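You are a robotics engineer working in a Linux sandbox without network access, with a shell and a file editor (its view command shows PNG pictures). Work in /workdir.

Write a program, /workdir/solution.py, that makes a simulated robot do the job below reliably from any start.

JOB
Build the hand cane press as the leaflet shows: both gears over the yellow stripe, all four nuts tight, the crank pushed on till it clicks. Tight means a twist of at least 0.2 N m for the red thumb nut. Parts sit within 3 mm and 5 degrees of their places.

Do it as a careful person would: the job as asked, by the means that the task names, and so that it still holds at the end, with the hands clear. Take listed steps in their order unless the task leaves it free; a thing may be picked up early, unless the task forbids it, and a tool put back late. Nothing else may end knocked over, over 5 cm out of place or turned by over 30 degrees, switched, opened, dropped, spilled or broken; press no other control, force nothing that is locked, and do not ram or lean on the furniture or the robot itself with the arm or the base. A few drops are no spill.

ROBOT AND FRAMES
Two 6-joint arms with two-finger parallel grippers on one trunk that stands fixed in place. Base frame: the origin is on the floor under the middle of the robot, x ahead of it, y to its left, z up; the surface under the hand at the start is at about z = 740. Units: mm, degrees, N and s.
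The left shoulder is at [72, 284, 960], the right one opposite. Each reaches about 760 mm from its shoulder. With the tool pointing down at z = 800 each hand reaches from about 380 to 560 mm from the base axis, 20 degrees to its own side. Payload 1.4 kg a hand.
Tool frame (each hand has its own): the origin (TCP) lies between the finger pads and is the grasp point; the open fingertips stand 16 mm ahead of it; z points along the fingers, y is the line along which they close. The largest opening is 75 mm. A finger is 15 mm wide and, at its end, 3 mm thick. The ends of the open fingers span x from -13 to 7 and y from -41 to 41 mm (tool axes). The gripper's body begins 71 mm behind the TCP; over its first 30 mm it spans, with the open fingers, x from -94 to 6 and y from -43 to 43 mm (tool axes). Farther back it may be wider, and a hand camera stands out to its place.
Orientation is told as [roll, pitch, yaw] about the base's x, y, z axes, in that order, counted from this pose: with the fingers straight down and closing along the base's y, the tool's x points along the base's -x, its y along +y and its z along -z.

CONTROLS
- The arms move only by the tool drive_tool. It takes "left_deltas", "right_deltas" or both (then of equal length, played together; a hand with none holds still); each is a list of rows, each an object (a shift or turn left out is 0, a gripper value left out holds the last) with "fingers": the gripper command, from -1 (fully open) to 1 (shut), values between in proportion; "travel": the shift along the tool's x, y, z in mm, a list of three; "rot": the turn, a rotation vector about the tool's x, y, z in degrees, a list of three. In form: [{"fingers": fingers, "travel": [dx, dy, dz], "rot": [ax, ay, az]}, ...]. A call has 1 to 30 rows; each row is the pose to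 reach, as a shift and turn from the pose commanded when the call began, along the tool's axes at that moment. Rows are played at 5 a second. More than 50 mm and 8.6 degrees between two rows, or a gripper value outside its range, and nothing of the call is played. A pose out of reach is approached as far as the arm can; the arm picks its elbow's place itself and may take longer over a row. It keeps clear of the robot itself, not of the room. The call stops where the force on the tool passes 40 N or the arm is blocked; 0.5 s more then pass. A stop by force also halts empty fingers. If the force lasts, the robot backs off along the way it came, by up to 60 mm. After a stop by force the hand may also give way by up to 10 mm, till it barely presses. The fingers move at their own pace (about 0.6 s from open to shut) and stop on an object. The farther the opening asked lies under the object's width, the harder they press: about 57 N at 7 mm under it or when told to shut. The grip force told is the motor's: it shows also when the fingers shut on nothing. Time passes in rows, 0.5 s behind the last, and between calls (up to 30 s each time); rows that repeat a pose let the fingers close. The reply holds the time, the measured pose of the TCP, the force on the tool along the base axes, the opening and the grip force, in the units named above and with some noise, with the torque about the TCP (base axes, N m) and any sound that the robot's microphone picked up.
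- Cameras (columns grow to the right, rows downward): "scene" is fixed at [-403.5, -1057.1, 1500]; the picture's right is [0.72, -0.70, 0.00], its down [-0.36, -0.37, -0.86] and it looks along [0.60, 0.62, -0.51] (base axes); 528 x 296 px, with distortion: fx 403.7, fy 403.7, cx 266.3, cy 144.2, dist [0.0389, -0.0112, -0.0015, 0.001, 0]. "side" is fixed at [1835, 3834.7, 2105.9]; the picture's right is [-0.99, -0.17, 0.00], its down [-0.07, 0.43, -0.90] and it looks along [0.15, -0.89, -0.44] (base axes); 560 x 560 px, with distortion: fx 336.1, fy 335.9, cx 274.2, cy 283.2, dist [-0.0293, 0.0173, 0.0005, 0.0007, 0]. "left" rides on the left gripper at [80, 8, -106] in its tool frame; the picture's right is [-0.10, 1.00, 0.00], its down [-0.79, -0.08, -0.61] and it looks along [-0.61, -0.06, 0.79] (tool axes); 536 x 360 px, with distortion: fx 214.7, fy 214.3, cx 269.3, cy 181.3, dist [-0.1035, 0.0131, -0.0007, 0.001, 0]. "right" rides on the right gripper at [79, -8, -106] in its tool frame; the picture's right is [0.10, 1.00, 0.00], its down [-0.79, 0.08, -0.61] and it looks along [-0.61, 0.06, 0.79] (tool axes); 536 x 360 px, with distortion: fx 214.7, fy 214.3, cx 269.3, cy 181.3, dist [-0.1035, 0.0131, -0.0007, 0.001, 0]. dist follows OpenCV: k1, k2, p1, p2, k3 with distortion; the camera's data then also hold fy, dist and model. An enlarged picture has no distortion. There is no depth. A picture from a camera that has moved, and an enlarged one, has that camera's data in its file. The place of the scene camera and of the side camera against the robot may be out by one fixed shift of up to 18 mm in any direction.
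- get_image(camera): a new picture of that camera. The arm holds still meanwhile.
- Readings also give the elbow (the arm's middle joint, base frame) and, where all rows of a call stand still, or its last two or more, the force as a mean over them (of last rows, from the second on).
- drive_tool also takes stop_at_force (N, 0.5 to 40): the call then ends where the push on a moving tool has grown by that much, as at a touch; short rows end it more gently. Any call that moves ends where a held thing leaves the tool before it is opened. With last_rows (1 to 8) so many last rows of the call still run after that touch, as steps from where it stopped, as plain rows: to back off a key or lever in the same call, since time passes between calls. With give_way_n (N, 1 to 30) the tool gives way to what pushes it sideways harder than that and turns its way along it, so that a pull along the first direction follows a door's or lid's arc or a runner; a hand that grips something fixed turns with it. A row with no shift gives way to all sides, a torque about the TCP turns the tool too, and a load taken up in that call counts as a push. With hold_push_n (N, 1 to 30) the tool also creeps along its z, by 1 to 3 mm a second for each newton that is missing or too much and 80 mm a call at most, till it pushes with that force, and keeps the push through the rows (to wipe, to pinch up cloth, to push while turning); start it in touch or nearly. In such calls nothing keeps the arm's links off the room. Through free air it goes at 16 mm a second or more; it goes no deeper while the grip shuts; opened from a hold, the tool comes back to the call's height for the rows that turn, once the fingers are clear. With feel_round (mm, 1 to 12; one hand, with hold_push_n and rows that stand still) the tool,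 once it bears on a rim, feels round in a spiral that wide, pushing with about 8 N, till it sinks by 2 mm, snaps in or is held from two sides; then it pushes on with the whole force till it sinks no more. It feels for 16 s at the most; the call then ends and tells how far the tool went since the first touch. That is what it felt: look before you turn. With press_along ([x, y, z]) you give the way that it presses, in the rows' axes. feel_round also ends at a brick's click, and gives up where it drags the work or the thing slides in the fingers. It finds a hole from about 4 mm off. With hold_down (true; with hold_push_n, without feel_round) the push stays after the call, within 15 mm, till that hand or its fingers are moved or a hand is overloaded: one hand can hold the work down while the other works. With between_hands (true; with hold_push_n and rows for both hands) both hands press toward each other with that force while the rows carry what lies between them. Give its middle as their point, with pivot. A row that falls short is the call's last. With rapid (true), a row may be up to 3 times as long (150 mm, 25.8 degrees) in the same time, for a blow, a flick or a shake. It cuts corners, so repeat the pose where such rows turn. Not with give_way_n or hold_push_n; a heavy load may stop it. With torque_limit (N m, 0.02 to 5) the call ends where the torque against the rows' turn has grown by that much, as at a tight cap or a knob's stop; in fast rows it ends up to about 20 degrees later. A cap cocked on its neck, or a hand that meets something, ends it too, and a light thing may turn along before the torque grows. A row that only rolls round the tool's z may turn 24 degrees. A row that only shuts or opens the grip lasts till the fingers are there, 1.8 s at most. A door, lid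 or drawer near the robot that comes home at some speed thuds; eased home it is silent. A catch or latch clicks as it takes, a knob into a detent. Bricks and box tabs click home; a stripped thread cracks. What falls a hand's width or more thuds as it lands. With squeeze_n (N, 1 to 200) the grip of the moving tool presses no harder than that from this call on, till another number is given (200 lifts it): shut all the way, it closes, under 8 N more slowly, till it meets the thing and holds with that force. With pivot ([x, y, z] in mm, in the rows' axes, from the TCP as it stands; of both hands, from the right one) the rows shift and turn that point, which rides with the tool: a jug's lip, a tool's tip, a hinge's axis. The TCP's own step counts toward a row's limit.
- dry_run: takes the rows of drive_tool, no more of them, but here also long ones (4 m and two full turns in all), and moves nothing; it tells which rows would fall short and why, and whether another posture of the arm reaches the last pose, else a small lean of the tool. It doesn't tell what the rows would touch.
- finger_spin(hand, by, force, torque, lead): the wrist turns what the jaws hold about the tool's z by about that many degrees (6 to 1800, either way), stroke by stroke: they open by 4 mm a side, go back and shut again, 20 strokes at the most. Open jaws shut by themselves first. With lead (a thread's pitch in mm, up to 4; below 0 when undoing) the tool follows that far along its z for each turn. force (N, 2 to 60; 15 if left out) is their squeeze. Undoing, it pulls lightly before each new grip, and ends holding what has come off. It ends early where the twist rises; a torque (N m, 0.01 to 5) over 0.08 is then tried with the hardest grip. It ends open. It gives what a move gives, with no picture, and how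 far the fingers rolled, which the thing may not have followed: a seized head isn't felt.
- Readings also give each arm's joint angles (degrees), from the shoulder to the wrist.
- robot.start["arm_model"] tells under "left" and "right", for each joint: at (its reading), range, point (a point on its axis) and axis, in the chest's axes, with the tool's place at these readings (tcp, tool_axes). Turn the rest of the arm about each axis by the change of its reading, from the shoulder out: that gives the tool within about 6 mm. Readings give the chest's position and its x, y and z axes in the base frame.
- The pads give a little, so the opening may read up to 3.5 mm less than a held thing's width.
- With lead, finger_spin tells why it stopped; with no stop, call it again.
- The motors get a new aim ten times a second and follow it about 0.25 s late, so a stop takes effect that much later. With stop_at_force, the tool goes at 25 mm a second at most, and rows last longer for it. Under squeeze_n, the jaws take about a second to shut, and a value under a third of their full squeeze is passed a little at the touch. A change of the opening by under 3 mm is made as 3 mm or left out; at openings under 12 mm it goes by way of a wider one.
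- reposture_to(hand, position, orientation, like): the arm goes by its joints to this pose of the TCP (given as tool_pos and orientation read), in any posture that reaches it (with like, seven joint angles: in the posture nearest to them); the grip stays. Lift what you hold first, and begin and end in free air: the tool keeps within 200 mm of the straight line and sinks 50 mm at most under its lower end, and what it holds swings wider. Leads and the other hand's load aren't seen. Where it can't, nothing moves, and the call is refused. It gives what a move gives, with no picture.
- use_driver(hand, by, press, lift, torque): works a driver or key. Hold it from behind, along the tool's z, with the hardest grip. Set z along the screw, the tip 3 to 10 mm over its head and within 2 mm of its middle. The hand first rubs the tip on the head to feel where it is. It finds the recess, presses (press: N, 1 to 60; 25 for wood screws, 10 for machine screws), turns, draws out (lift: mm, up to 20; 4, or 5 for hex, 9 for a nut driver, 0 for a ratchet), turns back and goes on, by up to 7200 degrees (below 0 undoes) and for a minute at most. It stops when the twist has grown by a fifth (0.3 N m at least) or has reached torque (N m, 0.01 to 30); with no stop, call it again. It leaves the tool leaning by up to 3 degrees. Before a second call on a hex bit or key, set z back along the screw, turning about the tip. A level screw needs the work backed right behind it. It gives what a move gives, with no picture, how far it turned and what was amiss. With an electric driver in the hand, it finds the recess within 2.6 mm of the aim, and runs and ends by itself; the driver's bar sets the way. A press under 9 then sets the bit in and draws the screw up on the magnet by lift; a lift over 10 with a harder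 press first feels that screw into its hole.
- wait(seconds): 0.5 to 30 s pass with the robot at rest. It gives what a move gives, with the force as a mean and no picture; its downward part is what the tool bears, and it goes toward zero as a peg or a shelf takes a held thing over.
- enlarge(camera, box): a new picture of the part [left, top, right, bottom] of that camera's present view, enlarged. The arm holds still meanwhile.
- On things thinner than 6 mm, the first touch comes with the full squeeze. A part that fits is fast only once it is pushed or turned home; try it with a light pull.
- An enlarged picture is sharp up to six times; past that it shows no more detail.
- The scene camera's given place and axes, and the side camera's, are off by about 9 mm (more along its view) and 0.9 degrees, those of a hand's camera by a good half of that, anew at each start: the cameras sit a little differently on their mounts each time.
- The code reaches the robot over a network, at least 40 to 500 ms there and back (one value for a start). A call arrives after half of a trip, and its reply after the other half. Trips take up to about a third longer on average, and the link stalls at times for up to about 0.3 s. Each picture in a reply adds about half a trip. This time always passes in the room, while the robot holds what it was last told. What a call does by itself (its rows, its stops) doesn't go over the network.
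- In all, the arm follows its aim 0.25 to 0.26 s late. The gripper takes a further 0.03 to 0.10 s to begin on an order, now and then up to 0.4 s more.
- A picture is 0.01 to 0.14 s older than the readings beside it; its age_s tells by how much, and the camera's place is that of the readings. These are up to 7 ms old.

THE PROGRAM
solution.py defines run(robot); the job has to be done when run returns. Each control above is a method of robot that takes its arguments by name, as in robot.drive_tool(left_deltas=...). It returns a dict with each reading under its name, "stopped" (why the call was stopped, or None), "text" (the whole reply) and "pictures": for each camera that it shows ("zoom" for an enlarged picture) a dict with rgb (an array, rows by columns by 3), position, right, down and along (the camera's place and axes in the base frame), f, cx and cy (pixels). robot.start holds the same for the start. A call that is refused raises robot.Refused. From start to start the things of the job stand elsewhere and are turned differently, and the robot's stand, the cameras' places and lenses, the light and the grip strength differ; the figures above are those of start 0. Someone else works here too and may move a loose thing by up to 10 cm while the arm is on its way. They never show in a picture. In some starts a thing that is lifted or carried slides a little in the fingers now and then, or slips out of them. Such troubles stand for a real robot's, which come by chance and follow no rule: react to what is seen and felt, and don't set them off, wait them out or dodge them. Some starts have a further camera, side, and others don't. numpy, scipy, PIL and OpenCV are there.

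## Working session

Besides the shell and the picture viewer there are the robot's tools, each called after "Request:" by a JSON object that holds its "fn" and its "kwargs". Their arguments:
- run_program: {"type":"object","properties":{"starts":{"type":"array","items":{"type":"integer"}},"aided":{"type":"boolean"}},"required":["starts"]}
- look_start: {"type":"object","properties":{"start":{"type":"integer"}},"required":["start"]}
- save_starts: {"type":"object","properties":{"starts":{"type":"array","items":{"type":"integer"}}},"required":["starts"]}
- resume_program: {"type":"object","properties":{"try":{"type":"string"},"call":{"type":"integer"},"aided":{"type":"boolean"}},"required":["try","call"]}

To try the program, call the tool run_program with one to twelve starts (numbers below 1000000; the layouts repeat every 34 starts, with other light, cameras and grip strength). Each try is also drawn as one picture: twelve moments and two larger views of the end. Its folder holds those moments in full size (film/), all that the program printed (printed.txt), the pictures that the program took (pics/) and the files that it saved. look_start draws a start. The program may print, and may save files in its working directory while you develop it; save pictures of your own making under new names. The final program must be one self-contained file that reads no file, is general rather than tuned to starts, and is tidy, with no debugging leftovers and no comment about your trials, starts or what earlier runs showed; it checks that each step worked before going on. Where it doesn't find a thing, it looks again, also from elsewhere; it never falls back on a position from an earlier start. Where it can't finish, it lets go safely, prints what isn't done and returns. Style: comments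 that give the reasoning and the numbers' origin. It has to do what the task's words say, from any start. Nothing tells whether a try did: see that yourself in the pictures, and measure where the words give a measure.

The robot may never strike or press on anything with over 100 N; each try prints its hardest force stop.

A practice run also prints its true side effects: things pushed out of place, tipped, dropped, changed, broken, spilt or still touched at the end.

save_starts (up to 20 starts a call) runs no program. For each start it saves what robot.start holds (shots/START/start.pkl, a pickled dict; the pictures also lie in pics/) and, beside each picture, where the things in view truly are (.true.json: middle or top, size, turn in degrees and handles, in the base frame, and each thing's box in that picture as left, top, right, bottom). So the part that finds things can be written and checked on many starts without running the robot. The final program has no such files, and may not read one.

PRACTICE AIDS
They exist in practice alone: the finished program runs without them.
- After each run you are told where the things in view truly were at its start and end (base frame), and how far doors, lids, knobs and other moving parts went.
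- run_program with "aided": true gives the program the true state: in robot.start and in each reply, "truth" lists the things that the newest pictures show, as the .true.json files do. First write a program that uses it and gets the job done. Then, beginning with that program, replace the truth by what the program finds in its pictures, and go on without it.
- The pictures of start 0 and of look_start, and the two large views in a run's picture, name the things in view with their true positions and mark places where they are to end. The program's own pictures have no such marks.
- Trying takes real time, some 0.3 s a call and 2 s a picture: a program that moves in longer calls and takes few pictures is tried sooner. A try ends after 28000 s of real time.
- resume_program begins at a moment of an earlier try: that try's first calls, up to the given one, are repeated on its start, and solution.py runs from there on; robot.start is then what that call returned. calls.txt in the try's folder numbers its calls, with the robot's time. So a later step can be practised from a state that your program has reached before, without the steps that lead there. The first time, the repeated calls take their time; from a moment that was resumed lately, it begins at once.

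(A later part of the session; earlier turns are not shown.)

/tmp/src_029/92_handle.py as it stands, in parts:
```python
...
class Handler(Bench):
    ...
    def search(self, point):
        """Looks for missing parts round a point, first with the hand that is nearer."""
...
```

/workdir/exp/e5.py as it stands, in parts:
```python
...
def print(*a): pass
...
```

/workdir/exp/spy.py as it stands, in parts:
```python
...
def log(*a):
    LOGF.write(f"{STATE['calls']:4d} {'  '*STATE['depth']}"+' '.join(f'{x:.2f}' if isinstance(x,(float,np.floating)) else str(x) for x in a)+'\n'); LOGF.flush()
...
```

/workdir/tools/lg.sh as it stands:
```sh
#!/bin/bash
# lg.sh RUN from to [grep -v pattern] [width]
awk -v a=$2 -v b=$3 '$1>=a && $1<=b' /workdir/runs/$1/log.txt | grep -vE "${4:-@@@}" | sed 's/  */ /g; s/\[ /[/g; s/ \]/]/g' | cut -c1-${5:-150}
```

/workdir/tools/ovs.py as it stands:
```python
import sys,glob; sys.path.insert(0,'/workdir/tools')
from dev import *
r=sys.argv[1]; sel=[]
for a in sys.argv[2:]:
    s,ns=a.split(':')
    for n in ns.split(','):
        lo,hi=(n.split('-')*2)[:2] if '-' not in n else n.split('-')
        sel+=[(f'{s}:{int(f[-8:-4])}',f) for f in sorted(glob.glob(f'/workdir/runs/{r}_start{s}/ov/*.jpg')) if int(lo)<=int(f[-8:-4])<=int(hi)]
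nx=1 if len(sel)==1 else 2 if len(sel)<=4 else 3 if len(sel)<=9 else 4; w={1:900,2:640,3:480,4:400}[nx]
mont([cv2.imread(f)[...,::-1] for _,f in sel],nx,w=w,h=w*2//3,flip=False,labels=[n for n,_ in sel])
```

```bash
cd /workdir; tools/lg.sh 029_start39 1508 1775 " fit |sight|-> None|line_up [l-r]|advance [lr]|settle|check_hold|arch" 110 | sed 's/ open [0-9.]*//' | grep -E "HELD|advance|take|MISH|rattle" | awk 'NR<14 || /MISH|take|HELD/' | head -44; grep -h "HELD insert" runs/029_start*/log.txt | grep -E " -(5[5-9]|6[0-3])\." | cut -c1-90
```

```text
1508 MISHAP the frame is not where it was
1517 take feed plate@[389.4 284.8 757.] 1 .
1526 take -> (45,1)
1536 HELD line_up [1.5 -60.5 123.] [0.2 -0.2 -0.1] F [0.7 -0.6 -0.6]
1538 left rattle [397.5 82.6 862.7] miss [0.5 -3. 1. -0. -0.6 -0.5] F [5. -5.2 1.3]
1540 left rattle [398.1 82.6 855.] miss [0.1 -3.2 7.1 -0.1 -0.6 -0.4] F [-4.3 0.9 3.8]
1541 left rattle [398.1 82.6 855.] miss [-0.1 -3. 6.9 -0.1 -0.6 -0.4] F [-2.6 -1.3 4.5]
1541 advance -> False
1545 HELD line_up [2.3 -61.4 121.7] [0.1 0. -0.] F [-3.8 1.6 -1.2]
1548 left rattle [398.1 80.8 856.7] miss [-0.1 -1.8 5.7 -0.2 -0.4 -0.] F [-5.7 2.9 0.9]
1549 left rattle [398.1 80.8 856.7] miss [0.6 -2. 5. -0.2 0.1 0.] F [2.1 -2.6 5.2]
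1549 advance -> False
1559 HELD line_up [0.6 -61. 123.7] [0.5 -0.3 -0.3] F [-0.9 -1.8 -1.]
1570 HELD line_up [1.2 -59.8 123.2] [-0. -0.3 -0.1] F [-1.2 -1.3 -0.8]
1584 HELD line_up [0.9 -62.6 122.6] [0.3 -0.3 -0.2] F [2.2 -4. 0.6]
1595 HELD line_up [0.8 -62.8 122.3] [-0.3 0.7 0.3] F [2.6 -1.8 0.]
1609 HELD line_up [-0. -60.3 124.7] [0.2 -0.4 -0.3] F [0.9 -2.6 -0.5]
1618 HELD line_up [0.5 -59.7 123.1] [0.7 -0.4 -0.1] F [-0.5 -2.7 -0.7]
1625 HELD line_up [1.3 -58.5 122.8] [-0.1 0.2 0.1] F [2.4 -4.2 0.6]
1644 HELD line_up [1.6 -62.9 123.3] [0.1 -1.1 -0.3] F [1. -3.8 0.2]
1657 HELD line_up [0.8 -59.2 123.7] [-0.2 -0.4 0.] F [1.5 -5.2 0.3]
1670 HELD line_up [1.4 -63.2 122.3] [0.4 -0.3 -0.1] F [-1.7 -0.5 -2.2]
1693 HELD line_up [0.5 -63.3 119.7] [-0.6 0.7 0.5] F [-4.7 2.3 -1.8]
1717 HELD line_up [0.9 -59.9 125.9] [0.6 -1.4 -0.7] F [0.2 -4.7 1.6]
1721 MISHAP the feed plate would not go in
1730 take feed plate@[369.6 301.7 757.4] 1 .
1740 take -> (45,1)
1750 HELD line_up [0.2 -61.1 123.5] [-0.1 0. -0.] F [3.7 -2.7 -0.2]
1764 HELD line_up [2. -61.6 120.8] [-0.2 0.1 0.1] F [-5.2 3.6 -2.5]
1767 HELD insert [1.5 -60.2 100.7] [0.1 -0. 0.] F [0.3 -0.8 2.1]
1773 take crank@[630.2 -276.6 777.7] -1 .
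1323     HELD insert [ -1.6 -59.1 102.6] [-0.  -0.4 -0.1] F [-4.3  3.4  3.1]
1128     HELD insert [  0.2 -58.7 102.7] [ 0.2 -0.1 -0. ] F [-0.6 -1.1  4.3]
1212     HELD insert [  1.4 -58.1 101.5] [0.1 0.1 0. ] F [-1.3  1.1  4.1]
1398     HELD insert [ -0.1 -59.4  99.9] [0.1 0.1 0.1] F [ 0.7 -0.5  1.7]
1767     HELD insert [  1.5 -60.2 100.7] [ 0.1 -0.   0. ] F [ 0.3 -0.8  2.1]
1184     HELD insert [  1.1 -59.7 102.4] [ 0.1 -0.2 -0.1] F [-0.2 -0.3  2.5]
1199     HELD insert [ -0.8 -59.7 102.6] [-0.2 -0.5 -0.1] F [-2.   2.   3.4]
 960     HELD insert [ -0.2 -60.  101.4] [-0.  0.  0.] F [-1.   0.5  3.3]
1091     HELD insert [ -1.  -59.7 101.3] [-0.1  0.2  0. ] F [-2.4  0.4  4.1]
```

```bash
cd /workdir; python3 - <<'E'
import re
L=open('/workdir/runs/029_start51/log.txt').read().split('\n')
on=False;o=[]
for l in L:
    w=l.split()
    if len(w)<3 or not w[0].isdigit() or not 1065<int(w[0])<1400: continue
    if len(w)>2 and w[1]=='screw_down' and w[2]!='->': o.append('\n'+w[0]+' '+l.split('screw_down')[1])
    if 'nut_height ->' in l: o.append('h'+w[-1])
    if 'torque_limit' in l and w[1]=='play': o.append(('R' if "'rapid': True" in l or 'np.True' in l else 'S' if 'rapid' in l else 'T')+('+' if '} True' in l else 'x')+re.search(r'M \[.*?, .*?, (.*?)\]',l).group(1))
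    if 'tighten ->' in l: o.append('TIGHT'+w[-1])
    if 'MISHAP' in l: o.append('MISHAP')
print(' '.join(o)[:1500])
E
python3 tools/ovs.py 029 39:1529,1533,1534,1535,1536,1748,1749
```

```text
1097  nut>[-64. -30. 175.] h11.34 h11.71 R+0.11 R+0.11 R+0.12 R+0.12 h10.15 R+0.07 R+0.1 R+0.09 R+0.07 h7.66 R+0.11 R+0.09 R+0.13 R+0.06 h5.44 R+0.11 Rx0.04 h4.50 Rx-0.01 h4.47 Rx0.01 h4.45 Rx0.06 h4.28 Rx-0.01 h4.15 Rx0.05 h4.63 Rx0.02 h4.56 Rx0.08 h4.56 Rx0.0 h4.46 Rx-0.01 h4.22 Rx-0.04 h4.32 Rx0.0 h4.41 Rx0.06 h4.43 Rx-0.03 h4.47 Rx-0.02 h4.23 Rx-0.02 h4.30 Rx-0.01 h4.17 Rx0.01 MISHAP 
1333  nut>[-64. -30. 175.] h3.71 h4.21 Rx0.03 h4.53 Rx0.03 h4.51 Rx0.02 h4.69 Rx-0.03 h4.84 Rx-0.03 h4.62 Rx-0.02 h4.93
```

View /workdir/view/a.png

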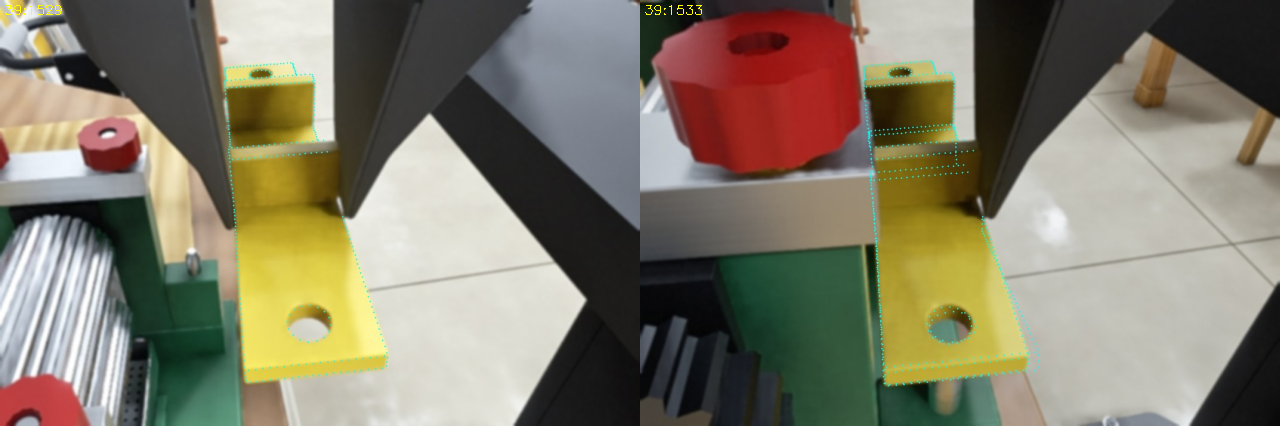

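```bash
cd /workdir; for s in 38 44 36; do echo == $s; a=$(grep "CHECKPOINT s9_0" runs/029_start$s/log.txt | awk '{print $1}'); tools/lg.sh 029_start$s $a 3000 " fit |sight|-> None|line_up [l-r]|advance [lr]|settle|check_hold|arch|best" 120 | sed 's/ open [0-9.]*//' | grep -E "HELD|advance|take ->|MISH|rattle|heard|glide" | awk '/HELD line_up/{p=1} p{print} /MISH|snap/{exit}' | head -22; done
```

```text
== 38
1436 HELD line_up [109.8 -1.4 124.3] [89.6 -0.4 -0.2] F [5.4 0.8 -1.8]
1437 right glide [443.2 -96.9 871.6] miss [0.7 -1.3 1.4 -0. 0.1 -0.5] F [2. -1.8 -2.5]
1438 right glide [443.1 -89.9 871.5] miss [0.3 -4.6 -0.4 -0.6 0.3 -0.9] F [-2.7 -3.4 1.2]
1439 right rattle [443.1 -89.9 871.5] miss [0.3 -4.2 -0.1 -0.6 0.2 -0.5] F [-2. -3.4 0.]
1440 right rattle [443.1 -89.9 871.5] miss [-0.1 -4.2 0.4 -0.4 0. -0.3] F [-1.1 -4. -1.7]
1440 advance -> False
1441 right glide [443.3 -103.9 871.7] miss [-2.4 -2.6 -2.4 -0.3 0.3 0.2] F [3.4 1. -0.4]
1446 HELD line_up [109.2 -1. 123.1] [89.9 0.1 0.1] F [0.2 0.4 -2.]
1447 right glide [444.5 -99. 870.7] miss [2.3 -0.8 1.4 0.1 -0.5 -0.1] F [-3.5 -1.2 -0.7]
1448 right glide [444.4 -92. 870.6] miss [1.5 -2.8 1.3 -0. -0.2 -0.4] F [-1.9 -2.2 -1.7]
1448 advance -> True
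1448 HELD insert [97.8 1.9 125.8] [90.2 -0.4 -0.3] F [-1.9 -2.2 -1.7]
1449 right rattle [444.1 -86. 872.5] miss [1.2 -6.7 -0.2 -0.4 0.1 -0.2] F [-2.9 -8.8 -3.1]
1450 right rattle [444.1 -86. 872.5] miss [1.3 -5.2 -0.2 -0.5 -0.2 0.] F [-0.6 -10.7 -2.]
1451 right rattle [444.1 -86. 872.5] miss [0.4 -4. 0. -0.5 -0.3 0.1] F [0.4 -14.2 -1.7]
1452 right rattle [444.1 -86. 872.5] miss [1.5 -1.3 -0.2 -0.3 -0.9 0.2] F [1.2 -17.5 -0.6]
1453 right rattle [444.1 -86. 872.5] miss [1. -0. -0.1 -0.2 -1.1 0.8] F [-5.1 -21.1 -4.3]
1454 right rattle [444.1 -86. 872.5] miss [1.1 1.8 -0.5 0. -1.5 1.1] F [-2.3 -24.3 -2.8]
1455 right rattle [444.1 -86. 872.5] miss [-4. 13.5 -1.9 0.7 -1. 2.] F [6.1 -21. -4.6]
1456 right rattle [444.1 -86. 872.5] miss [-4.5 14.8 -2. 0.8 -0.6 1.9] F [6.3 -24.8 -3.7]
1457 right rattle [444.1 -86. 872.5] miss [-5.3 16.3 -2.4 1.2 -0.4 2.2] F [-0.6 -28.6 -5.8]
1457 MISHAP the crank did not click
== 44
1242 HELD line_up [108.8 -0.7 125.1] [89.7 -0.2 0.1] F [0.7 -0.3 -2.1]
1243 right glide [446.3 -47.9 871.] miss [0.4 -1.2 -0.6 0.1 0.1 -0.3] F [-4.6 -2.7 -2.]
1244 right glide [445.9 -40.9 870.9] miss [1.5 -5.9 0.6 -0.7 0.2 -0.9] F [-2.3 -3.3 -3.3]
1245 right rattle [445.9 -40.9 870.9] miss [1.5 -5.5 0.5 -0.6 0.1 -0.8] F [5. -3.5 -1.]
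1246 right rattle [445.9 -40.9 870.9] miss [1. -4.9 -0.1 -0.5 0.1 -0.6] F [-0.8 -4.8 -0.9]
1246 advance -> False
1247 right glide [446.7 -54.9 871.1] miss [-2.6 -3.6 -5.1 -0.6 0.7 -0.1] F [-1.2 0.1 -2.5]
1250 HELD line_up [109.4 -0.3 124.6] [89.9 -0. -0.1] F [-0.4 0.4 -2.7]
1251 right glide [447.3 -49.4 869.7] miss [1.4 0.7 1.9 0.3 0. -0.2] F [-5.3 -2.5 -0.2]
1252 right glide [446.9 -42.4 869.6] miss [2.7 -4.2 1.1 -0.1 -0.1 -0.8] F [-0.4 -2.4 0.8]
1253 right rattle [446.9 -42.4 869.6] miss [2.6 -3.7 1. -0.2 -0.3 -0.5] F [2.7 -2.8 1.7]
1254 right rattle [446.9 -42.4 869.6] miss [2.2 -3.1 1.2 -0.1 -0.4 -0.3] F [-2.4 -5.6 -1.6]
1254 advance -> True
1254 HELD insert [98.3 2.3 125.6] [90.3 -0.4 -0.2] F [-2.4 -5.6 -1.6]
1255 right rattle [446.3 -36.4 871.5] miss [2.5 -8.1 -1. -0.4 -0.1 -0.6] F [-1.4 -9.8 -1.6]
1256 right rattle [446.3 -36.4 871.5] miss [2.1 -6.7 -1.5 -0.7 -0.1 -0.6] F [-3.3 -12. -2.]
1257 right rattle [446.3 -36.4 871.5] miss [2.1 -5. -1.2 -0.8 -0.4 -0.2] F [-1.8 -16.6 -1.6]
1258 right rattle [446.3 -36.4 871.5] miss [1.8 -4. -1. -0.7 -0.7 0.] F [-1.9 -19.1 -2.5]
1259 right rattle [446.3 -36.4 871.5] miss [1.9 -2.5 -0.6 -0.6 -0.9 0.4] F [-0.8 -22.2 -2.4]
1260 right rattle [446.3 -36.4 871.5] miss [1.8 -0.4 -1.2 -0.3 -1.2 0.8] F [-3.5 -26.3 -3.6]
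1261 right rattle [446.3 -36.4 871.5] miss [-3.9 10.3 -2.6 0.2 -1.2 2.1] F [-2. -25.7 -6.6]
1262 right rattle [446.3 -36.4 871.5] miss [-4.9 11.8 -2.8 0.4 -0.8 1.8] F [7.4 -24.1 -3.8]
== 36
```

```bash
cd /workdir; python3 - <<'E'
import glob,re
for d in sorted(glob.glob('/workdir/runs/02[4-9]_start*')):
    L=open(d+'/log.txt').read().split('\n'); on=False
    for k,l in enumerate(L):
        w=l.split()
        if len(w)>2 and w[1]=='push_on' and w[2]!='->':
            on=True; o=[d[-11:],re.sub(' +',' ',L[k-1].split('insert')[1][:42])]
        elif on and ' rattle ' in l:
            m=[float(x) for x in l.split('miss [')[1].split(']')[0].split()]; F=[float(x) for x in l.split('F [')[1].split(']')[0].split()]; o.append(f'{m[1]:.0f}/{-F[1]:.0f}')
        elif on and 'heard' in l: o.append('SNAP' if 'snap' in l else l.split('heard')[1])
        elif on and ('MISHAP' in l or 'push_on ->' in l): on=False; print(*o)
E
grep -h TRUTH runs/029_start38/log.txt | tail -4 | cut -c1-60;  grep -h TRUTH runs/029_start44/log.txt | tail -4 | cut -c1-60; grep -h TRUTH runs/029_start36/log.txt | tail -4 | cut -c1-400
```

```text
1404 TRUTH [444.0, 42.0] -88.00 short[-9,0,72]y-90t90 long-[
1514 TRUTH [444.0, 42.0] -88.00 short[-9,0,72]y-90t90 long-[
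1518 TRUTH [444.0, 42.0] -88.00 short[-9,0,72]y-90t90 long-[
1521 TRUTH [444.0, 42.0] -88.00 short[-9,0,72]y-90t90 long-[
1205 TRUTH [431.0, 80.0] -86.00 short[-8,1,72]y-89t90 long-[
1343 TRUTH [431.0, 80.0] -86.00 short[-8,1,72]y-89t90 long-[
1347 TRUTH [431.0, 80.0] -86.00 short[-8,1,72]y-89t90 long-[
1350 TRUTH [431.0, 80.0] -86.00 short[-8,1,72]y-89t90 long-[
1134 TRUTH [439.0, 93.0] -87.00 short[-7,-1,72]y-90t90 long-[6,0,126]y-90t90 juice[1,-1,28]y0t0 pulp[1,-2,29]y0t0 feed[-1,-60,100]y0t0 brass[-63,-1,59]y0t0 white[-64,0,100]y0t0 black[65,0,140]y0t0 clamp[-62,-1,161]y0t0 brass[65,1,59]y0t0 white[65,0,100]y0t0 black[-64,0,140]y0t0 clamp[65,-1,161]y0t0 red[-64,-30,176]y49t0 red[64,-30,176]y-58t0
1203 TRUTH [439.0, 93.0] -87.00 short[-7,-1,72]y-90t90 long-[3,0,126]y-90t90 juice[1,-1,28]y0t0 pulp[1,-2,29]y0t0 feed[-1,-60,100]y0t0 brass[-63,-1,59]y0t0 white[-64,-1,100]y0t0 black[64,0,140]y0t0 clamp[-62,-1,161]y0t0 brass[65,1,59]y0t0 white[64,0,100]y0t0 black[-64,0,140]y0t0 clamp[65,-1,161]y0t0 red[-64,-30,176]y49t0 red[64,-30,176]y-58t0
1207 TRUTH [439.0, 93.0] -87.00 short[-7,-1,72]y-90t90 long-[3,0,126]y-90t90 juice[1,-1,28]y0t0 pulp[1,-2,29]y0t0 feed[-1,-60,100]y0t0 brass[-63,-1,59]y0t0 white[-64,-1,100]y0t0 black[64,0,140]y0t0 clamp[-62,-1,161]y0t0 brass[65,1,59]y0t0 white[64,0,100]y0t0 black[-64,0,140]y0t0 clamp[65,-1,161]y0t0 red[-64,-30,176]y49t0 red[64,-30,176]y-58t0
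1210 TRUTH [439.0, 93.0] -87.00 short[-7,-1,72]y-90t90 long-[3,0,126]y-90t90 juice[1,-1,28]y0t0 pulp[1,-2,29]y0t0 feed[-1,-60,100]y0t0 brass[-63,-1,59]y0t0 white[-64,-1,100]y0t0 black[64,0,140]y0t0 clamp[-62,-1,161]y0t0 brass[65,1,59]y0t0 white[64,0,100]y0t0 black[-64,0,140]y0t0 clamp[65,-1,161]y0t0 red[-64,-30,176]y49t0 red[64,-30,176]y-58t0Traceback (most recent call last):
  File "<stdin>", line 7, in <module>
IndexError: list index out of range
```

```bash
cd /workdir; python3 - <<'E'
import glob,re
for d in sorted(glob.glob('/workdir/runs/02[4-9]_start*')):
    L=open(d+'/log.txt').read().split('\n'); on=False; ins=''
    for k,l in enumerate(L):
        w=l.split()
        if 'HELD insert' in l: ins=re.sub(' +',' ',l.split('insert')[1].split('F')[0])
        if len(w)>2 and w[1]=='push_on' and w[2]!='->':
            on=True; o=[d[-11:],ins]
        elif on and ' rattle ' in l:
            m=[float(x) for x in l.split('miss [')[1].split(']')[0].split()]; F=[float(x) for x in l.split('F [')[1].split(']')[0].split()]; o.append(f'{m[1]:.0f}/{-F[1]:.0f}')
        elif on and 'heard' in l: o.append('SNAP' if 'snap' in l else l.split('heard')[1])
        elif on and ('MISHAP' in l or 'push_on ->' in l): on=False; print(*o)
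E
```

```text
/024_start1  -11/12 -8/11 -5/11 -3/19 -2/22 -1/23Traceback (most recent call last):
  File "<stdin>", line 3, in <module>
FileNotFoundError: [Errno 2] No such file or directory: '/workdir/runs/025_start21/log.txt'
```

```bash
cd /workdir; python3 - <<'E'
import glob,re
for f in sorted(glob.glob('/workdir/runs/02[4-9]_start*/log.txt')):
    L=open(f).read().split('\n'); on=False; ins=''
    for k,l in enumerate(L):
        w=l.split()
        if 'HELD insert' in l: ins=re.sub(' +',' ',l.split('insert')[1].split('F')[0])
        if len(w)>2 and w[1]=='push_on' and w[2]!='->':
            on=True; o=[f[-19:-8],ins]
        elif on and ' rattle ' in l:
            m=[float(x) for x in l.split('miss [')[1].split(']')[0].split()]; F=[float(x) for x in l.split('F [')[1].split(']')[0].split()]; o.append(f'{m[1]:.0f}/{-F[1]:.0f}')
        elif on and 'heard' in l: o.append('SNAP' if 'snap' in l else l.split('heard')[1])
        elif on and ('MISHAP' in l or 'push_on ->' in l): on=False; print(*o)
E
```

```text
/024_start1  -11/12 -8/11 -5/11 -3/19 -2/22 -1/23
026_start11  [ 93. -2.7 127.5] [0.5 0.2 0. ]  6/3 8/7 9/9 10/15 10/19 SNAP 12/22 13/25
026_start11  [ 93.3 -2.3 127.6] [0.3 0. 0.1]  6/4 8/7 9/10 9/13 10/17 SNAP 12/22 12/23
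026_start11  [ 98.3 1.2 128.9] [0.3 0. 0. ]  0/5 1/10 2/12 2/17 3/20 4/22 6/26
026_start11  [ 96.8 -0.9 128. ] [0.3 0.1 0.1]  6/3 8/7 9/11 10/12 11/20 SNAP 12/20 13/23
026_start11  [ 96.8 -0.8 126.6] [-0. -0.1 -0.2]  6/2 9/5 10/10 11/13 12/17 SNAP 13/20 14/22
026_start11  [95.9 1.2 98.7] [-5.7 -3.1 -0. ]  3/6 8/9 11/9 15/11 16/15 17/17 18/19
026_start11  [ 98.5 -0.5 130.9] [0.9 0.1 0. ]  -1/7 0/11 1/13 2/20 3/21 4/25 5/27
026_start13  [ 96.7 -2. 129.9] [0.3 0.2 0.1]  6/4 6/7 7/11 8/13 9/16 SNAP 10/21 11/24
026_start13  [ 93.8 -1.1 129.4] [0.2 0.2 0.3]  5/3 6/8 6/10 7/13 8/17 SNAP 10/20 10/23
026_start13  [ 95.7 -2.6 129.2] [-0.1 0.1 0.3]  6/3 6/6 8/10 8/13 9/17 9/17 SNAP 11/23
026_start13  [ 95.1 -2.2 128.3] [-0.1 0. 0.2]  6/2 7/7 8/11 8/15 9/17 10/18 SNAP 11/23
026_start13  [ 97.7 -0.8 129.8] [-0. 0.5 0.4]  4/3 5/7 5/9 6/15 7/20 SNAP 8/20 9/25
026_start13  [ 92.3 -3.7 129.4] [-0.1 -0.1 0.5]  5/2 6/6 7/9 8/12 8/15 9/21 SNAP 10/23
026_start16  [ 91.3 -1.3 128.2] [120.1 0.5 -0.2]  7/2 8/6 9/10 10/14 SNAP 12/14 13/22 14/25
026_start16  [ 94.8 -0.1 127.4] [120.2 -0.2 0.2]  9/1 10/5 10/10 11/12 12/16 SNAP 14/20 15/23
026_start16  [ 95.3 0. 127.7] [119.9 0.2 -0.3]  6/3 8/7 9/10 10/13 SNAP 11/18 12/20 13/22
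026_start16  [ 91.9 -1. 127. ] [120.1 0.4 0. ]  6/3 8/5 9/10 10/12 SNAP 12/16 12/20 13/25
026_start16  [ 95. -0.5 128.9] [120. 0.5 -0. ]  6/2 8/6 8/10 9/13 SNAP 11/16 12/20 12/24
026_start16  [ 90.6 -3.7 130.3] [0.3 0.1 0.5]  6/3 7/8 7/10 8/16 SNAP 10/18 10/22 11/26
026_start16  [ 95.4 -2.8 130.7] [0. 0.2 0.4]  6/4 6/6 7/11 7/14 SNAP 9/18 10/22 10/26
026_start18  [ 89.6 -1.5 129.4] [89.9 0.9 -0.3]  7/3 8/8 10/11 11/14 SNAP 13/17 14/21 15/23
026_start18  [ 94.9 -0.1 129.9] [0.5 0.2 0.2]  4/2 5/6 6/10 7/13 SNAP 9/15 10/19 10/23
026_start18  [ 95.1 -1.9 129.1] [0.1 0.2 0.1]  6/3 7/5 8/8 9/12 SNAP 11/15 12/19 12/22
026_start18  [ 94.8 -0.4 130.4] [0.5 0.2 0.3]  4/4 5/6 6/11 7/13 SNAP 8/15 10/20 10/23
026_start18  [ 92.2 -2.6 128.9] [0.2 0. 0.3]  6/2 7/5 8/8 9/11 SNAP 11/15 12/19 12/22
026_start18  [ 95.4 -0.8 128.8] [0. 0.4 0.4]  5/2 5/7 6/11 7/14 SNAP 9/16 10/19 10/23
026_start18  [ 94.7 -0.9 129.1] [0.2 0.1 0.3]  5/3 6/6 6/11 8/14 SNAP 9/16 10/19 11/24
026_start19  [ 86.4 -1.8 129.2] [89.8 1.7 -0.9]  10/6 11/7 13/12 14/14 SNAP 7/2 10/2 11/0
/026_start6  [ 91.7 -1.8 127. ] [89.9 0.6 0.1]  9/6 11/6 12/12 14/17 SNAP 15/20 17/23 18/29
/026_start7  [ 96.3 -0. 126.1] [90.1 -0.4 0.5]  5/3 7/6 8/12 10/13 11/16 SNAP 14/20 15/25
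/026_start7  [ 96.5 3. 125.9] [-59.6 0. -0.7]  4/2 6/6 7/8 9/12 10/15 11/19 SNAP 13/18
/026_start7  [ 95.8 2.4 126.9] [-59.7 0.1 -0.3]  5/3 6/6 7/9 8/12 9/14 SNAP 12/15 13/17
/026_start7  [ 92.5 -3.4 127.7] [-89.8 -0.5 0.3]  4/4 5/7 6/11 7/14 8/18 SNAP 10/19 11/23
/026_start7  [ 98.3 2.9 126.9] [-59.8 0.2 -0.9]  4/4 5/5 7/9 8/13 9/15 10/17 12/21
/026_start7  [ 97.7 2.8 126.9] [-90. 0.2 -0.3]  -6/9 -5/13 -2/12 -1/16 0/20 2/24 2/26
/026_start7  [ 97.3 -2.8 122.2] [59.3 -0.4 -0.5]  -1/7 -0/11 1/9 1/8 3/13 5/18 6/18
/026_start8  [ 97.9 1.2 125.8] [90.1 -0.2 0.1]  -7/10 -5/12 -4/15 -2/22 -1/24 1/28 2/31
/026_start8  [ 91.6 -2.7 125.8] [89.5 0.9 -0.1]  9/4 10/6 11/12 13/15 SNAP 14/17 16/22 16/25
/026_start8  [ 92. -2.6 128.1] [0.1 0.1 0.7]  5/3 6/5 7/8 8/14 SNAP 10/16 10/18 11/25
/026_start8  [ 94.4 -0.5 129.2] [0.1 0.2 0.2]  5/3 6/8 6/10 8/14 SNAP 9/19 10/20 10/24
/026_start8  [ 95.6 -0.4 129. ] [0.1 0.1 0.4]  5/4 6/7 7/10 8/13 SNAP 9/16 10/20 11/23
/026_start8  [ 94.4 -0.7 128.3] [-0.3 0.1 -0.1]  5/4 6/6 7/10 8/15 SNAP 9/16 10/20 10/24
/026_start8  [ 93.9 -1.1 128.3] [0.1 0.3 0.5]  5/5 6/7 6/11 SNAP 8/15 9/18 10/21 11/24
029_start35  [ 96.9 -0.6 128.6] [-0.1 0.4 -0. ]  5/3 7/5 8/9 9/12 SNAP 10/15 10/13
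029_start36  [ 98.4 1.1 128. ] [89.9 -0.3 -0.3]  9/4 10/7 12/10 13/14 14/15 SNAP 16/20 16/19
029_start37  [ 96.3 -1. 125.1] [-0.5 -0.3 0. ]  4/5 5/9 6/11 7/15 SNAP 9/18 9/17
029_start38  [ 97.8 1.9 125.8] [90.2 -0.4 -0.3]  -7/9 -5/11 -4/14 -1/18 -0/21 2/24 14/21 15/25 16/29
029_start38  [ 96.4 -1.3 126.6] [89.4 -0.4 -0.1]  7/3 9/7 10/10 11/14 13/18 SNAP 15/20 15/20
029_start39  [ 90.2 -1.7 130.4] [0.7 0.6 0.8]  5/2 7/5 8/9 8/13 9/16 10/19 SNAP 12/21 12/21
029_start43  [ 92.5 -1.6 127.4] [90.3 1.1 0.3]  5/3 8/7 9/9 10/13 SNAP 12/16 13/18
029_start44  [ 98.3 2.3 125.6] [90.3 -0.4 -0.2]  -8/10 -7/12 -5/17 -4/19 -2/22 -0/26 10/26 12/24 14/31
029_start44  [ 91.9 -2.6 129.1] [90.2 0.6 0.3]  8/4 9/8 10/12 12/14 SNAP 14/16 14/16
029_start46  [ 95. -1.6 126.3] [89.5 -0. -0. ]  4/5 5/8 6/12 SNAP 8/16 8/16
029_start55  [ 97.7 -0.3 125.1] [89.5 -0.7 0.1]  6/-1 8/6 9/12 SNAP 12/17 12/10
```

```bash
cd /workdir && wc -l src/* && cat src/95_job.py
```

```text
    11 src/00_head.py
    88 src/10_geom.py
   142 src/20_shape.py
    95 src/30_kin.py
   107 src/40_models.py
   235 src/50_vision.py
   256 src/60_hand.py
    64 src/70_kinds.py
   255 src/75_find.py
   139 src/80_grips.py
   219 src/85_plan.py
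   207 src/90_bench.py
   267 src/92_handle.py
   351 src/95_job.py
  2436 total
# ----------------------------------------------------------------------------
# Building the press
# ----------------------------------------------------------------------------
PITCH = 1.25         # of the studs' thread (M8)
LOOSE_NUT = 8.5      # a nut slips down to this height above its seat before the thread begins
TIGHT = 0.45         # N m: the 0.2 that is asked, up to 0.2 that the wrist's friction adds to the reading, and a margin
# Where to try again after a snag, in mm along the camera's line of sight, which it judges worst, and across it.
PECKS = ((0, 0), (2, 0), (-2, 0), (0, 1.5), (0, -1.5), (4, 0), (-4, 0), (0, 0), (2, 3), (-2, -3), (-2, 3), (2, -3), (6, 0), (-6, 0))


class Builder(Handler):
    def __init__(self, robot):
        super().__init__(robot)
        self.steps, self.frame_moved, self.doubts = leaflet(), False, []

    def end_costs(self, kind, press=None):
        """For each side, what each grip on a kind of part costs for fitting it in any of its open places."""
        places = [place for step in self.steps for place in step if place.kind is kind and place.part is None]
        return {side: np.min([self.world.place_costs(side, place, self.world.press if press is None else press)[0]
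                              for place in places], axis=0) for side in self.hands}

    def fetch(self, places):
        """Gets a part into a hand, in a grip that suits one of the places.

        Returns the hand, that place and how far above it the hand must let go.
        """
        world, kind = self.world, places[0].kind
        plans = {side: np.array([world.place_costs(side, place, world.press) for place in places]) for side in self.hands}
        ends = {side: plan[:, 0].min(0) for side, plan in plans.items()}
        if min(cost.min() for cost in ends.values()) == np.inf:
            raise Unfinished(f'neither hand can reach the place of the {kind.name}')
        for _ in range(10):
            loose = [p for p in world.parts if p.kind is kind and not p.fitted]
            if not loose:
                if not self.note_parts(self.tour()) and not self.note_parts(self.tour(25, 260)):
                    break
                continue
            later = {side: ends[side].min(1) + kind.grip_costs for side in ends}
            direct = {(p, side): (world.pick_costs(side, p, later[side])[0].min(1) + later[side]).min() for p in loose for side in ends}
            part, side = min(direct, key=direct.get)
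            # A second grip after a stop on the way is better than one poor grip.
            if direct[part, side] > 15 and any(self.move(p, ends, worth=direct[part, side] - 2) for p in loose):
                continue
            if direct[part, side] < np.inf:
                grip = self.take(part, side, ends[side])
                if grip:
                    costs, drops = plans[side][:, :, grip[0], grip[1]].T
                    return self.hands[side], places[costs.argmin()], drops[costs.argmin()]
            elif not any(self.unblock(p, self.end_costs) for p in loose):
                world.parts.remove(part)      # it may have been mistaken
                self.search(part.middle)
        raise Unfinished(f'no {kind.name} could be taken up')

    def sight(self, hand, press, mm=5):
        """Where the frame is seen from here, which is all that counts. It is expected within so many mm."""
        picture = hand.look(apply(press, FRAME.corners), 5)
        if hand.part:
            picture.screens.append((hand.part.kind.shape, hand.tool @ hand.held, 1.5))
            if picture.shows(apply(press, FRAME.points[FRAME.sharp][::10])).mean() < 0.05:
                return press      # a roller may hide it all
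        T, score = self.fit_frame(picture, press, mm, (14, 9, 6, 4, 3))
        if score < self.FRAME_MET:
            turned = np.array([press @ turn('z', a) for a in range(-24, 25, 4)])
            for start in guesses(picture, FRAME, 'green', turned, 0.5, 3, 0.04):
                other, rival = self.fit_frame(picture, self.fit_frame(picture, start, 20, (24, 16, 10))[0], 5, (9, 6, 4, 3))
                if rival > score + 0.04:
                    T, score = other, rival
        moved = gap(self.world.press, T)
        if score < 0.42 or norm(moved[:2]) > 25 or abs(moved[5]) > 6:
            self.frame_moved = True
            raise Mishap('the frame is not where it was')
        return T

    def line_up(self, hand, T, press):
        """Brings the held part to pose T (press axes) by sight. Returns the frame as seen."""
        for _ in range(4):
            press = self.sight(hand, press, 2.5)
            if not self.check_hold(hand, press) and hand.opening < 4:
                raise Mishap('the fingers are empty')
            tool = press @ T @ inv(hand.held)
            step = gap(hand.tool, tool)
            near = norm(step[:3]) < 5 and norm(step[3:]) < 2.5
            if not near:
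                hand.glide(tool, 10)
            hand.settle(tool, 1.2, 1 + 2 * near)
            if near:
                break
        return press

    def advance(self, hand, start, end):
        """Takes the held part from one pose to another, in stages so short that a snag does no harm."""
        way = unit(end[:3, 3] - start[:3, 3])
        for T in line(start, end, 11, 6):
            hand.glide(T @ inv(hand.held), 4)
            for force in (2, 4, None):
                if gap(hand.tool @ hand.held, T)[:3] @ way < 3.5:
                    break
                if force is None:
                    return False
                hand.rattle(T @ inv(hand.held), force * way)
        return True

    def check_way(self, hand, place):
        """How far above its place the part must be let go, as it lies in the fingers now."""
        cost, drop = self.world.place_costs(hand.side, place, self.world.press, hand)
        if cost == np.inf:
            raise Mishap(f'the {place.kind.name} has slid too far in the fingers')
        return drop.item()

    def insert(self, hand, place, drop):
        """Brings the held part along its way. Returns the frame as last seen."""
        world, kind = self.world, place.kind
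        if not self.travel(hand, joints(hand.side, world.press @ place.way[0] @ inv(hand.held))):
            raise Mishap('the arm was stopped on its way')
        press = self.sight(hand, world.press)
        self.check_hold(hand, press)
        drop = max(drop, self.check_way(hand, place))
        # A nut slips 6 mm on to its stud before the thread begins; the crank's catch is some way down its socket.
        corners = [*place.way, {NUT: shift(z=LOOSE_NUT - 1), CRANK: shift(x=9)}.get(kind, shift(z=drop)) @ place.pose]
        for k, (here, there) in enumerate(zip(corners, corners[1:])):
            hand.retreat.append(press @ here @ inv(hand.held))
            if k < min(place.stations):
                hand.glide(press @ there @ inv(hand.held), 8)
                continue
            way = unit(there[:3, 3] - here[:3, 3])
            across = unit(np.cross(way, (inv(press) @ hand.tool @ hand.mount)[:3, 3] - here[:3, 3]))
            for peck in PECKS:
                aside = pose(np.dot(peck, [np.cross(way, across), across]))
                press = self.line_up(hand, aside @ here, press)
                if self.advance(hand, press @ aside @ here, press @ aside @ there):
                    break
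                if kind in BLOCKS and gap(press @ place.pose, hand.tool @ hand.held)[2] < place.drop + 3:
                    break      # it is well between the posts; the hand has come down on them
                hand.glide(press @ here @ inv(hand.held), 8)
                self.check_way(hand, place)
            else:
                raise Mishap(f'the {kind.name} would not go in')
        return press

    def bed(self, hand, place, press):
        """Presses the held part down lightly and rocks it sideways, so that it finds the bottom of its seat."""
        tool, swing = press @ place.pose @ inv(hand.held), 0 if place.kind is STRAINER else 4      # no seat centres the strainer
        hand.weight, hand.push = 0.0, -3 * UP
        rocks = [nudge(tool, np.r_[swing * k * press[:3, 1], 0, 0, 0]) for k in (0, 1, 1, -1, -1, 0.5, -0.5, 0)]
        hand.play([q + k * swing / 4 * SHAKE for q, k in zip(joints(hand.side, np.array(rocks)), FADING)])

    def push_on(self, hand, place, press):
        """Pushes the crank along the shaft, harder each time, till it clicks."""
        tool = press @ shift(x=3) @ place.pose @ inv(hand.held)
        for force in range(6, 39, 4):
            hand.rattle(tool, -force * press[:3, 0], (0, 1.5, -1.5, 1.5, -1.5, 0))
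            if hand.clicked:
                return hand.rattle(tool, -force * press[:3, 0], (0, 1, -1, 0))      # to be sure that it is quite home
        raise Mishap('the crank did not click')

    def put_in(self, places):
        """Fetches a part, puts it in one of the places and leaves it there. Returns the hand and that place."""
        hand, place, drop = self.fetch(places)
        part, kind, hand.clicked = hand.part, place.kind, False
        press = self.insert(hand, place, drop)
        if kind is CRANK:
            self.push_on(hand, place, press)
        elif kind in BLOCKS:      # pushed outward, they leave the rollers 2 mm of room at each end instead of none
            hand.rattle(press @ shift(z=drop and gap(press @ place.pose, hand.tool @ hand.held)[2]) @ place.pose @ inv(hand.held),
                        1.5 * np.sign(place.pose[0, 3]) * press[:3, 0])
        elif kind is not NUT:
            self.bed(hand, place, press)
        self.let_go(hand, 3)
        part.fitted, part.pose, place.part = True, place.pose, part
        if kind is CRANK:
            hand.retreat = [hand.tool @ shift(z=-50)]
        else:
            hand.retreat = [T for T in hand.retreat if T[2, 3] > hand.tool[2, 3] + 20] + [lifted(hand.tool, 20)]
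        hand.back_out()
        return hand, place

    def undo(self, place, T=None):
        """Counts a place as empty again. Its part is loose at T (press axes), or lost."""
        part, place.part = place.part, None
        if T is None:
            self.world.parts.remove(part)
        else:
            part.fitted, part.pose = False, self.world.press @ T
        return part

    def check_place(self, hand, place):
        """Looks whether a part sits in its place, from other sides too if it is hidden or seems not to."""
        world, kind, astray = self.world, place.kind, []
        middle = apply(world.press @ place.pose, kind.shape.middle)
        front = np.degrees(np.arctan2(world.press[1, 1], world.press[0, 1]))
        for view in (None, (45, 45), (0, 35), (75, 50)):
            q = view and self.viewpoint(hand, middle, 230, front - view[0] * hand.side, view[1], 0, 22)
            if view and (q is None or not self.travel(hand, q, WIDEST)):
                continue
            press = self.sight(hand, world.press)
            picture, screens = hand.look(apply(press @ place.pose, kind.shape.probes), 15), world.screens(place.part, press)
            score, share, T = best_fit(picture, kind, [press @ place.pose], springs(2.5, 2.5), 4, screens)
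            if score < FAIR_FIT:      # it may hang higher up
                score, share, T = best_fit(picture, kind, [press @ shift(z=z) @ place.pose for z in (5, 10, 16)], springs(3, 5), 4, screens)
            if score > FAIR_FIT and share > 0.25:
                off = gap(place.pose, inv(press) @ T)
                if norm(off[:3]) < 2.8 and norm(off[3:]) < 4.5:
                    return
                astray.append(inv(press) @ T)
        if len(astray) > 1 and norm(astray[0][:3, 3] - astray[-1][:3, 3]) < 3:
            self.undo(place, astray[-1])
            raise Mishap(f'the {kind.name} sits askew')
        # If it doesn't lie beside the press either, it can only be in there.
        part = self.undo(place)
        if self.search(world.press[:3, 3]):
            raise Mishap(f'the {kind.name} has fallen out')
        world.parts.append(part)
        place.part = part
        self.doubts.append(kind.name)

    # -- nuts --------------------------------------------------------------------
    def nut_height(self, hand, place, press, heights):
        """How far a nut is seen above its seat, near one of these heights; None if it doesn't show on its stud."""
        starts = [press @ shift(z=z) @ place.pose for z in heights]
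        picture = hand.look(np.vstack([apply(T, NUT.shape.probes) for T in starts]), 10)
        score, _, T = best_fit(picture, NUT, starts, springs((0.8, 0.8, 4), 2), 4)
        return gap(place.pose, inv(press) @ T)[2] if score > FAIR_FIT else None

    def tighten(self, hand, path, stud):
        """Turns a seated nut slowly with a hard grip, then by small steps; False if it still turns on."""
        hand.grip(0, 45)
        if hand.play(path, torque_limit=0.3):
            return False
        # The wrist yields about 6 degrees for each N m. Only at rest is the reading sure.
        for lead in np.arange(3, 6, 0.25):
            hand.play([joints(hand.side, stud @ turn('z', -lead) @ inv(stud) @ hand.tool)] * 3)
            if hand.reading('ft_torque')[2] > TIGHT:
                return True
        return False

    def screw_down(self, place):
        """Runs a nut down stroke by stroke, with the hand and tilt that give the longest stroke, and tightens it."""
        world = self.world
        options = [(world.strokes(side, place, grip), side, grip, tilt) for side in self.hands for tilt in range(-40, 41, 5)
                   for grip, _, _ in [next(pinches((0, 0, 3), Y_AXIS, -UP, 26, [tilt], [9]))]]
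        spans, side, grip, _ = max(options, key=lambda option: min(option[0].max(), 200) - abs(option[3]))
        hand, span = self.hands[side], min(spans.max(), 200)
        if span < 30:
            raise Unfinished('neither hand can turn a nut')
        first = 5 * (spans.argmax() + (spans.max() - span) // 10)
        seen = [world.press] * 2      # the frame as it shows from the two ends of the stroke

        def aims(start, end, pace, z):
            """From one share of the stroke to another, at so many degrees a row and z above the seat."""
            shares = np.linspace(start, end, int(abs(end - start) * span / pace) + 2)
            return list(joints(side, np.array([nudge(seen[0], s * gap(*seen)) @ shift(z=max(z, 0)) @ place.pose
                                               @ turn('z', -first - s * span) for s in shares]) @ grip))

        if not self.travel(hand, aims(1, 1, 20, 35)[0], 42):
            raise Mishap('the arm was stopped on its way')
        seen[:] = [self.sight(hand, world.press)] * 2
        hand.play(hand.led(aims(1, 0, 8, 35)))
        seen[0] = self.sight(hand, seen[0])
        height, free = self.nut_height(hand, place, seen[0], (LOOSE_NUT, 4.5, 1)), True
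        if height is None:
            height = LOOSE_NUT
        hand.glide(forward(side, aims(0, 0, 20, height)[0]), 8)
        try:
            for n in range(int(14 * 360 / span)):      # it takes 7 turns
                if n % 4 == 0 or height < 2.5 or not free:
                    seen[0] = self.sight(hand, seen[0], 2.5)
                    height = self.nut_height(hand, place, seen[0], [height]) or height
                    hand.play(aims(0, 0, 20, height))
                seated, near = height < 3 and not free, height < 1.2 + PITCH * span / 360
                # A light grip would slip before it strained the thread.
                hand.grip(0, 18)
                if not 22.5 < hand.opening < 28:
                    hand.grip(42)
                    if self.nut_height(hand, place, seen[0], (LOOSE_NUT, 4.5, 1)) is None:
                        self.undo(place)
                    raise Mishap('the fingers missed the nut on its stud')
                hand.push = -2 * UP * (n < 2)      # till the thread has caught
                path = aims(0, 1, 5 if near else 14, height)
                if seated and self.tighten(hand, aims(0, min(0.5, 50 / span), 1.7, height), seen[0] @ place.pose):
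                    return
                free = seated or hand.play(path, torque_limit=0.15 if near else 0.3, rapid=not near)
                turned = np.argmin(norm(np.array(path) - hand.q)) / (len(path) - 1)
                height, hand.push = height - PITCH * turned * span / 360, np.zeros(3)
                if n < 2 or seated:
                    hand.relax()
                hand.grip(42)
                if n == 0 and free:
                    seen[1] = self.sight(hand, seen[1], 2.5)
                back = aims(turned, 0, 20, height)
                hand.play(back + back[-1:], rapid=True)
            raise Mishap('a nut does not get tight')
        finally:
            hand.relax()
            hand.grip(42)
            hand.glide(shift(z=30) @ hand.tool, 10)

    # -- the whole job -------------------------------------------------------------
    def fit_one(self, places):
        """Fits one more part of a step, or finishes the one that is in its place already."""
        begun = [(self.hands[-1], place) for place in places if place.part and not place.done]
        hand, place = begun[0] if begun else self.put_in([place for place in places if not place.part])
        if place.kind is NUT:
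            self.screw_down(place)
        else:
            self.check_place(hand, place)
        place.done = True

    def attempt(self, step, *arguments):
        """Does a step; after a mishap, gets the hands clear and empty and tries again."""
        for _ in range(7):
            try:
                self.empty_hands()
                if self.frame_moved:
                    self.review_frame()
                    self.frame_moved = False
                    self.draw_near(self.end_costs, 45)
                return step(*arguments)
            except (Mishap, self.robot.Refused) as mishap:
                trouble = str(mishap)
        raise Unfinished(trouble)

    def left_to_do(self):
        return [step[0].kind.name for step in self.steps for _ in range(step[0].kind.count - sum(place.done for place in step))]

    def build(self):
        self.get_bearings()
        self.survey()
        self.attempt(self.draw_near, self.end_costs)
        for step in self.steps:
            for _ in range(step[0].kind.count):
                self.attempt(self.fit_one, step)

    def stand_clear(self):
        """Leaves the hands empty and drawn in, high above the table."""
        for _ in range(2):
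            with contextlib.suppress(Mishap, Unfinished, self.robot.Refused):
                self.empty_hands()
        for hand in self.hands.values():
            with contextlib.suppress(Mishap, self.robot.Refused):
                self.arch(hand, folded(hand.side, 20))


def run(robot):
    builder = Builder(robot)
    try:
        builder.build()
    except (Unfinished, Mishap, robot.Refused) as trouble:
        print(f'Stopped, as {trouble}. Not done: {", ".join(builder.left_to_do())}.')
    builder.stand_clear()
    if builder.doubts:
        print(f'Put in, but not clearly seen in place: {", ".join(builder.doubts)}.')
```

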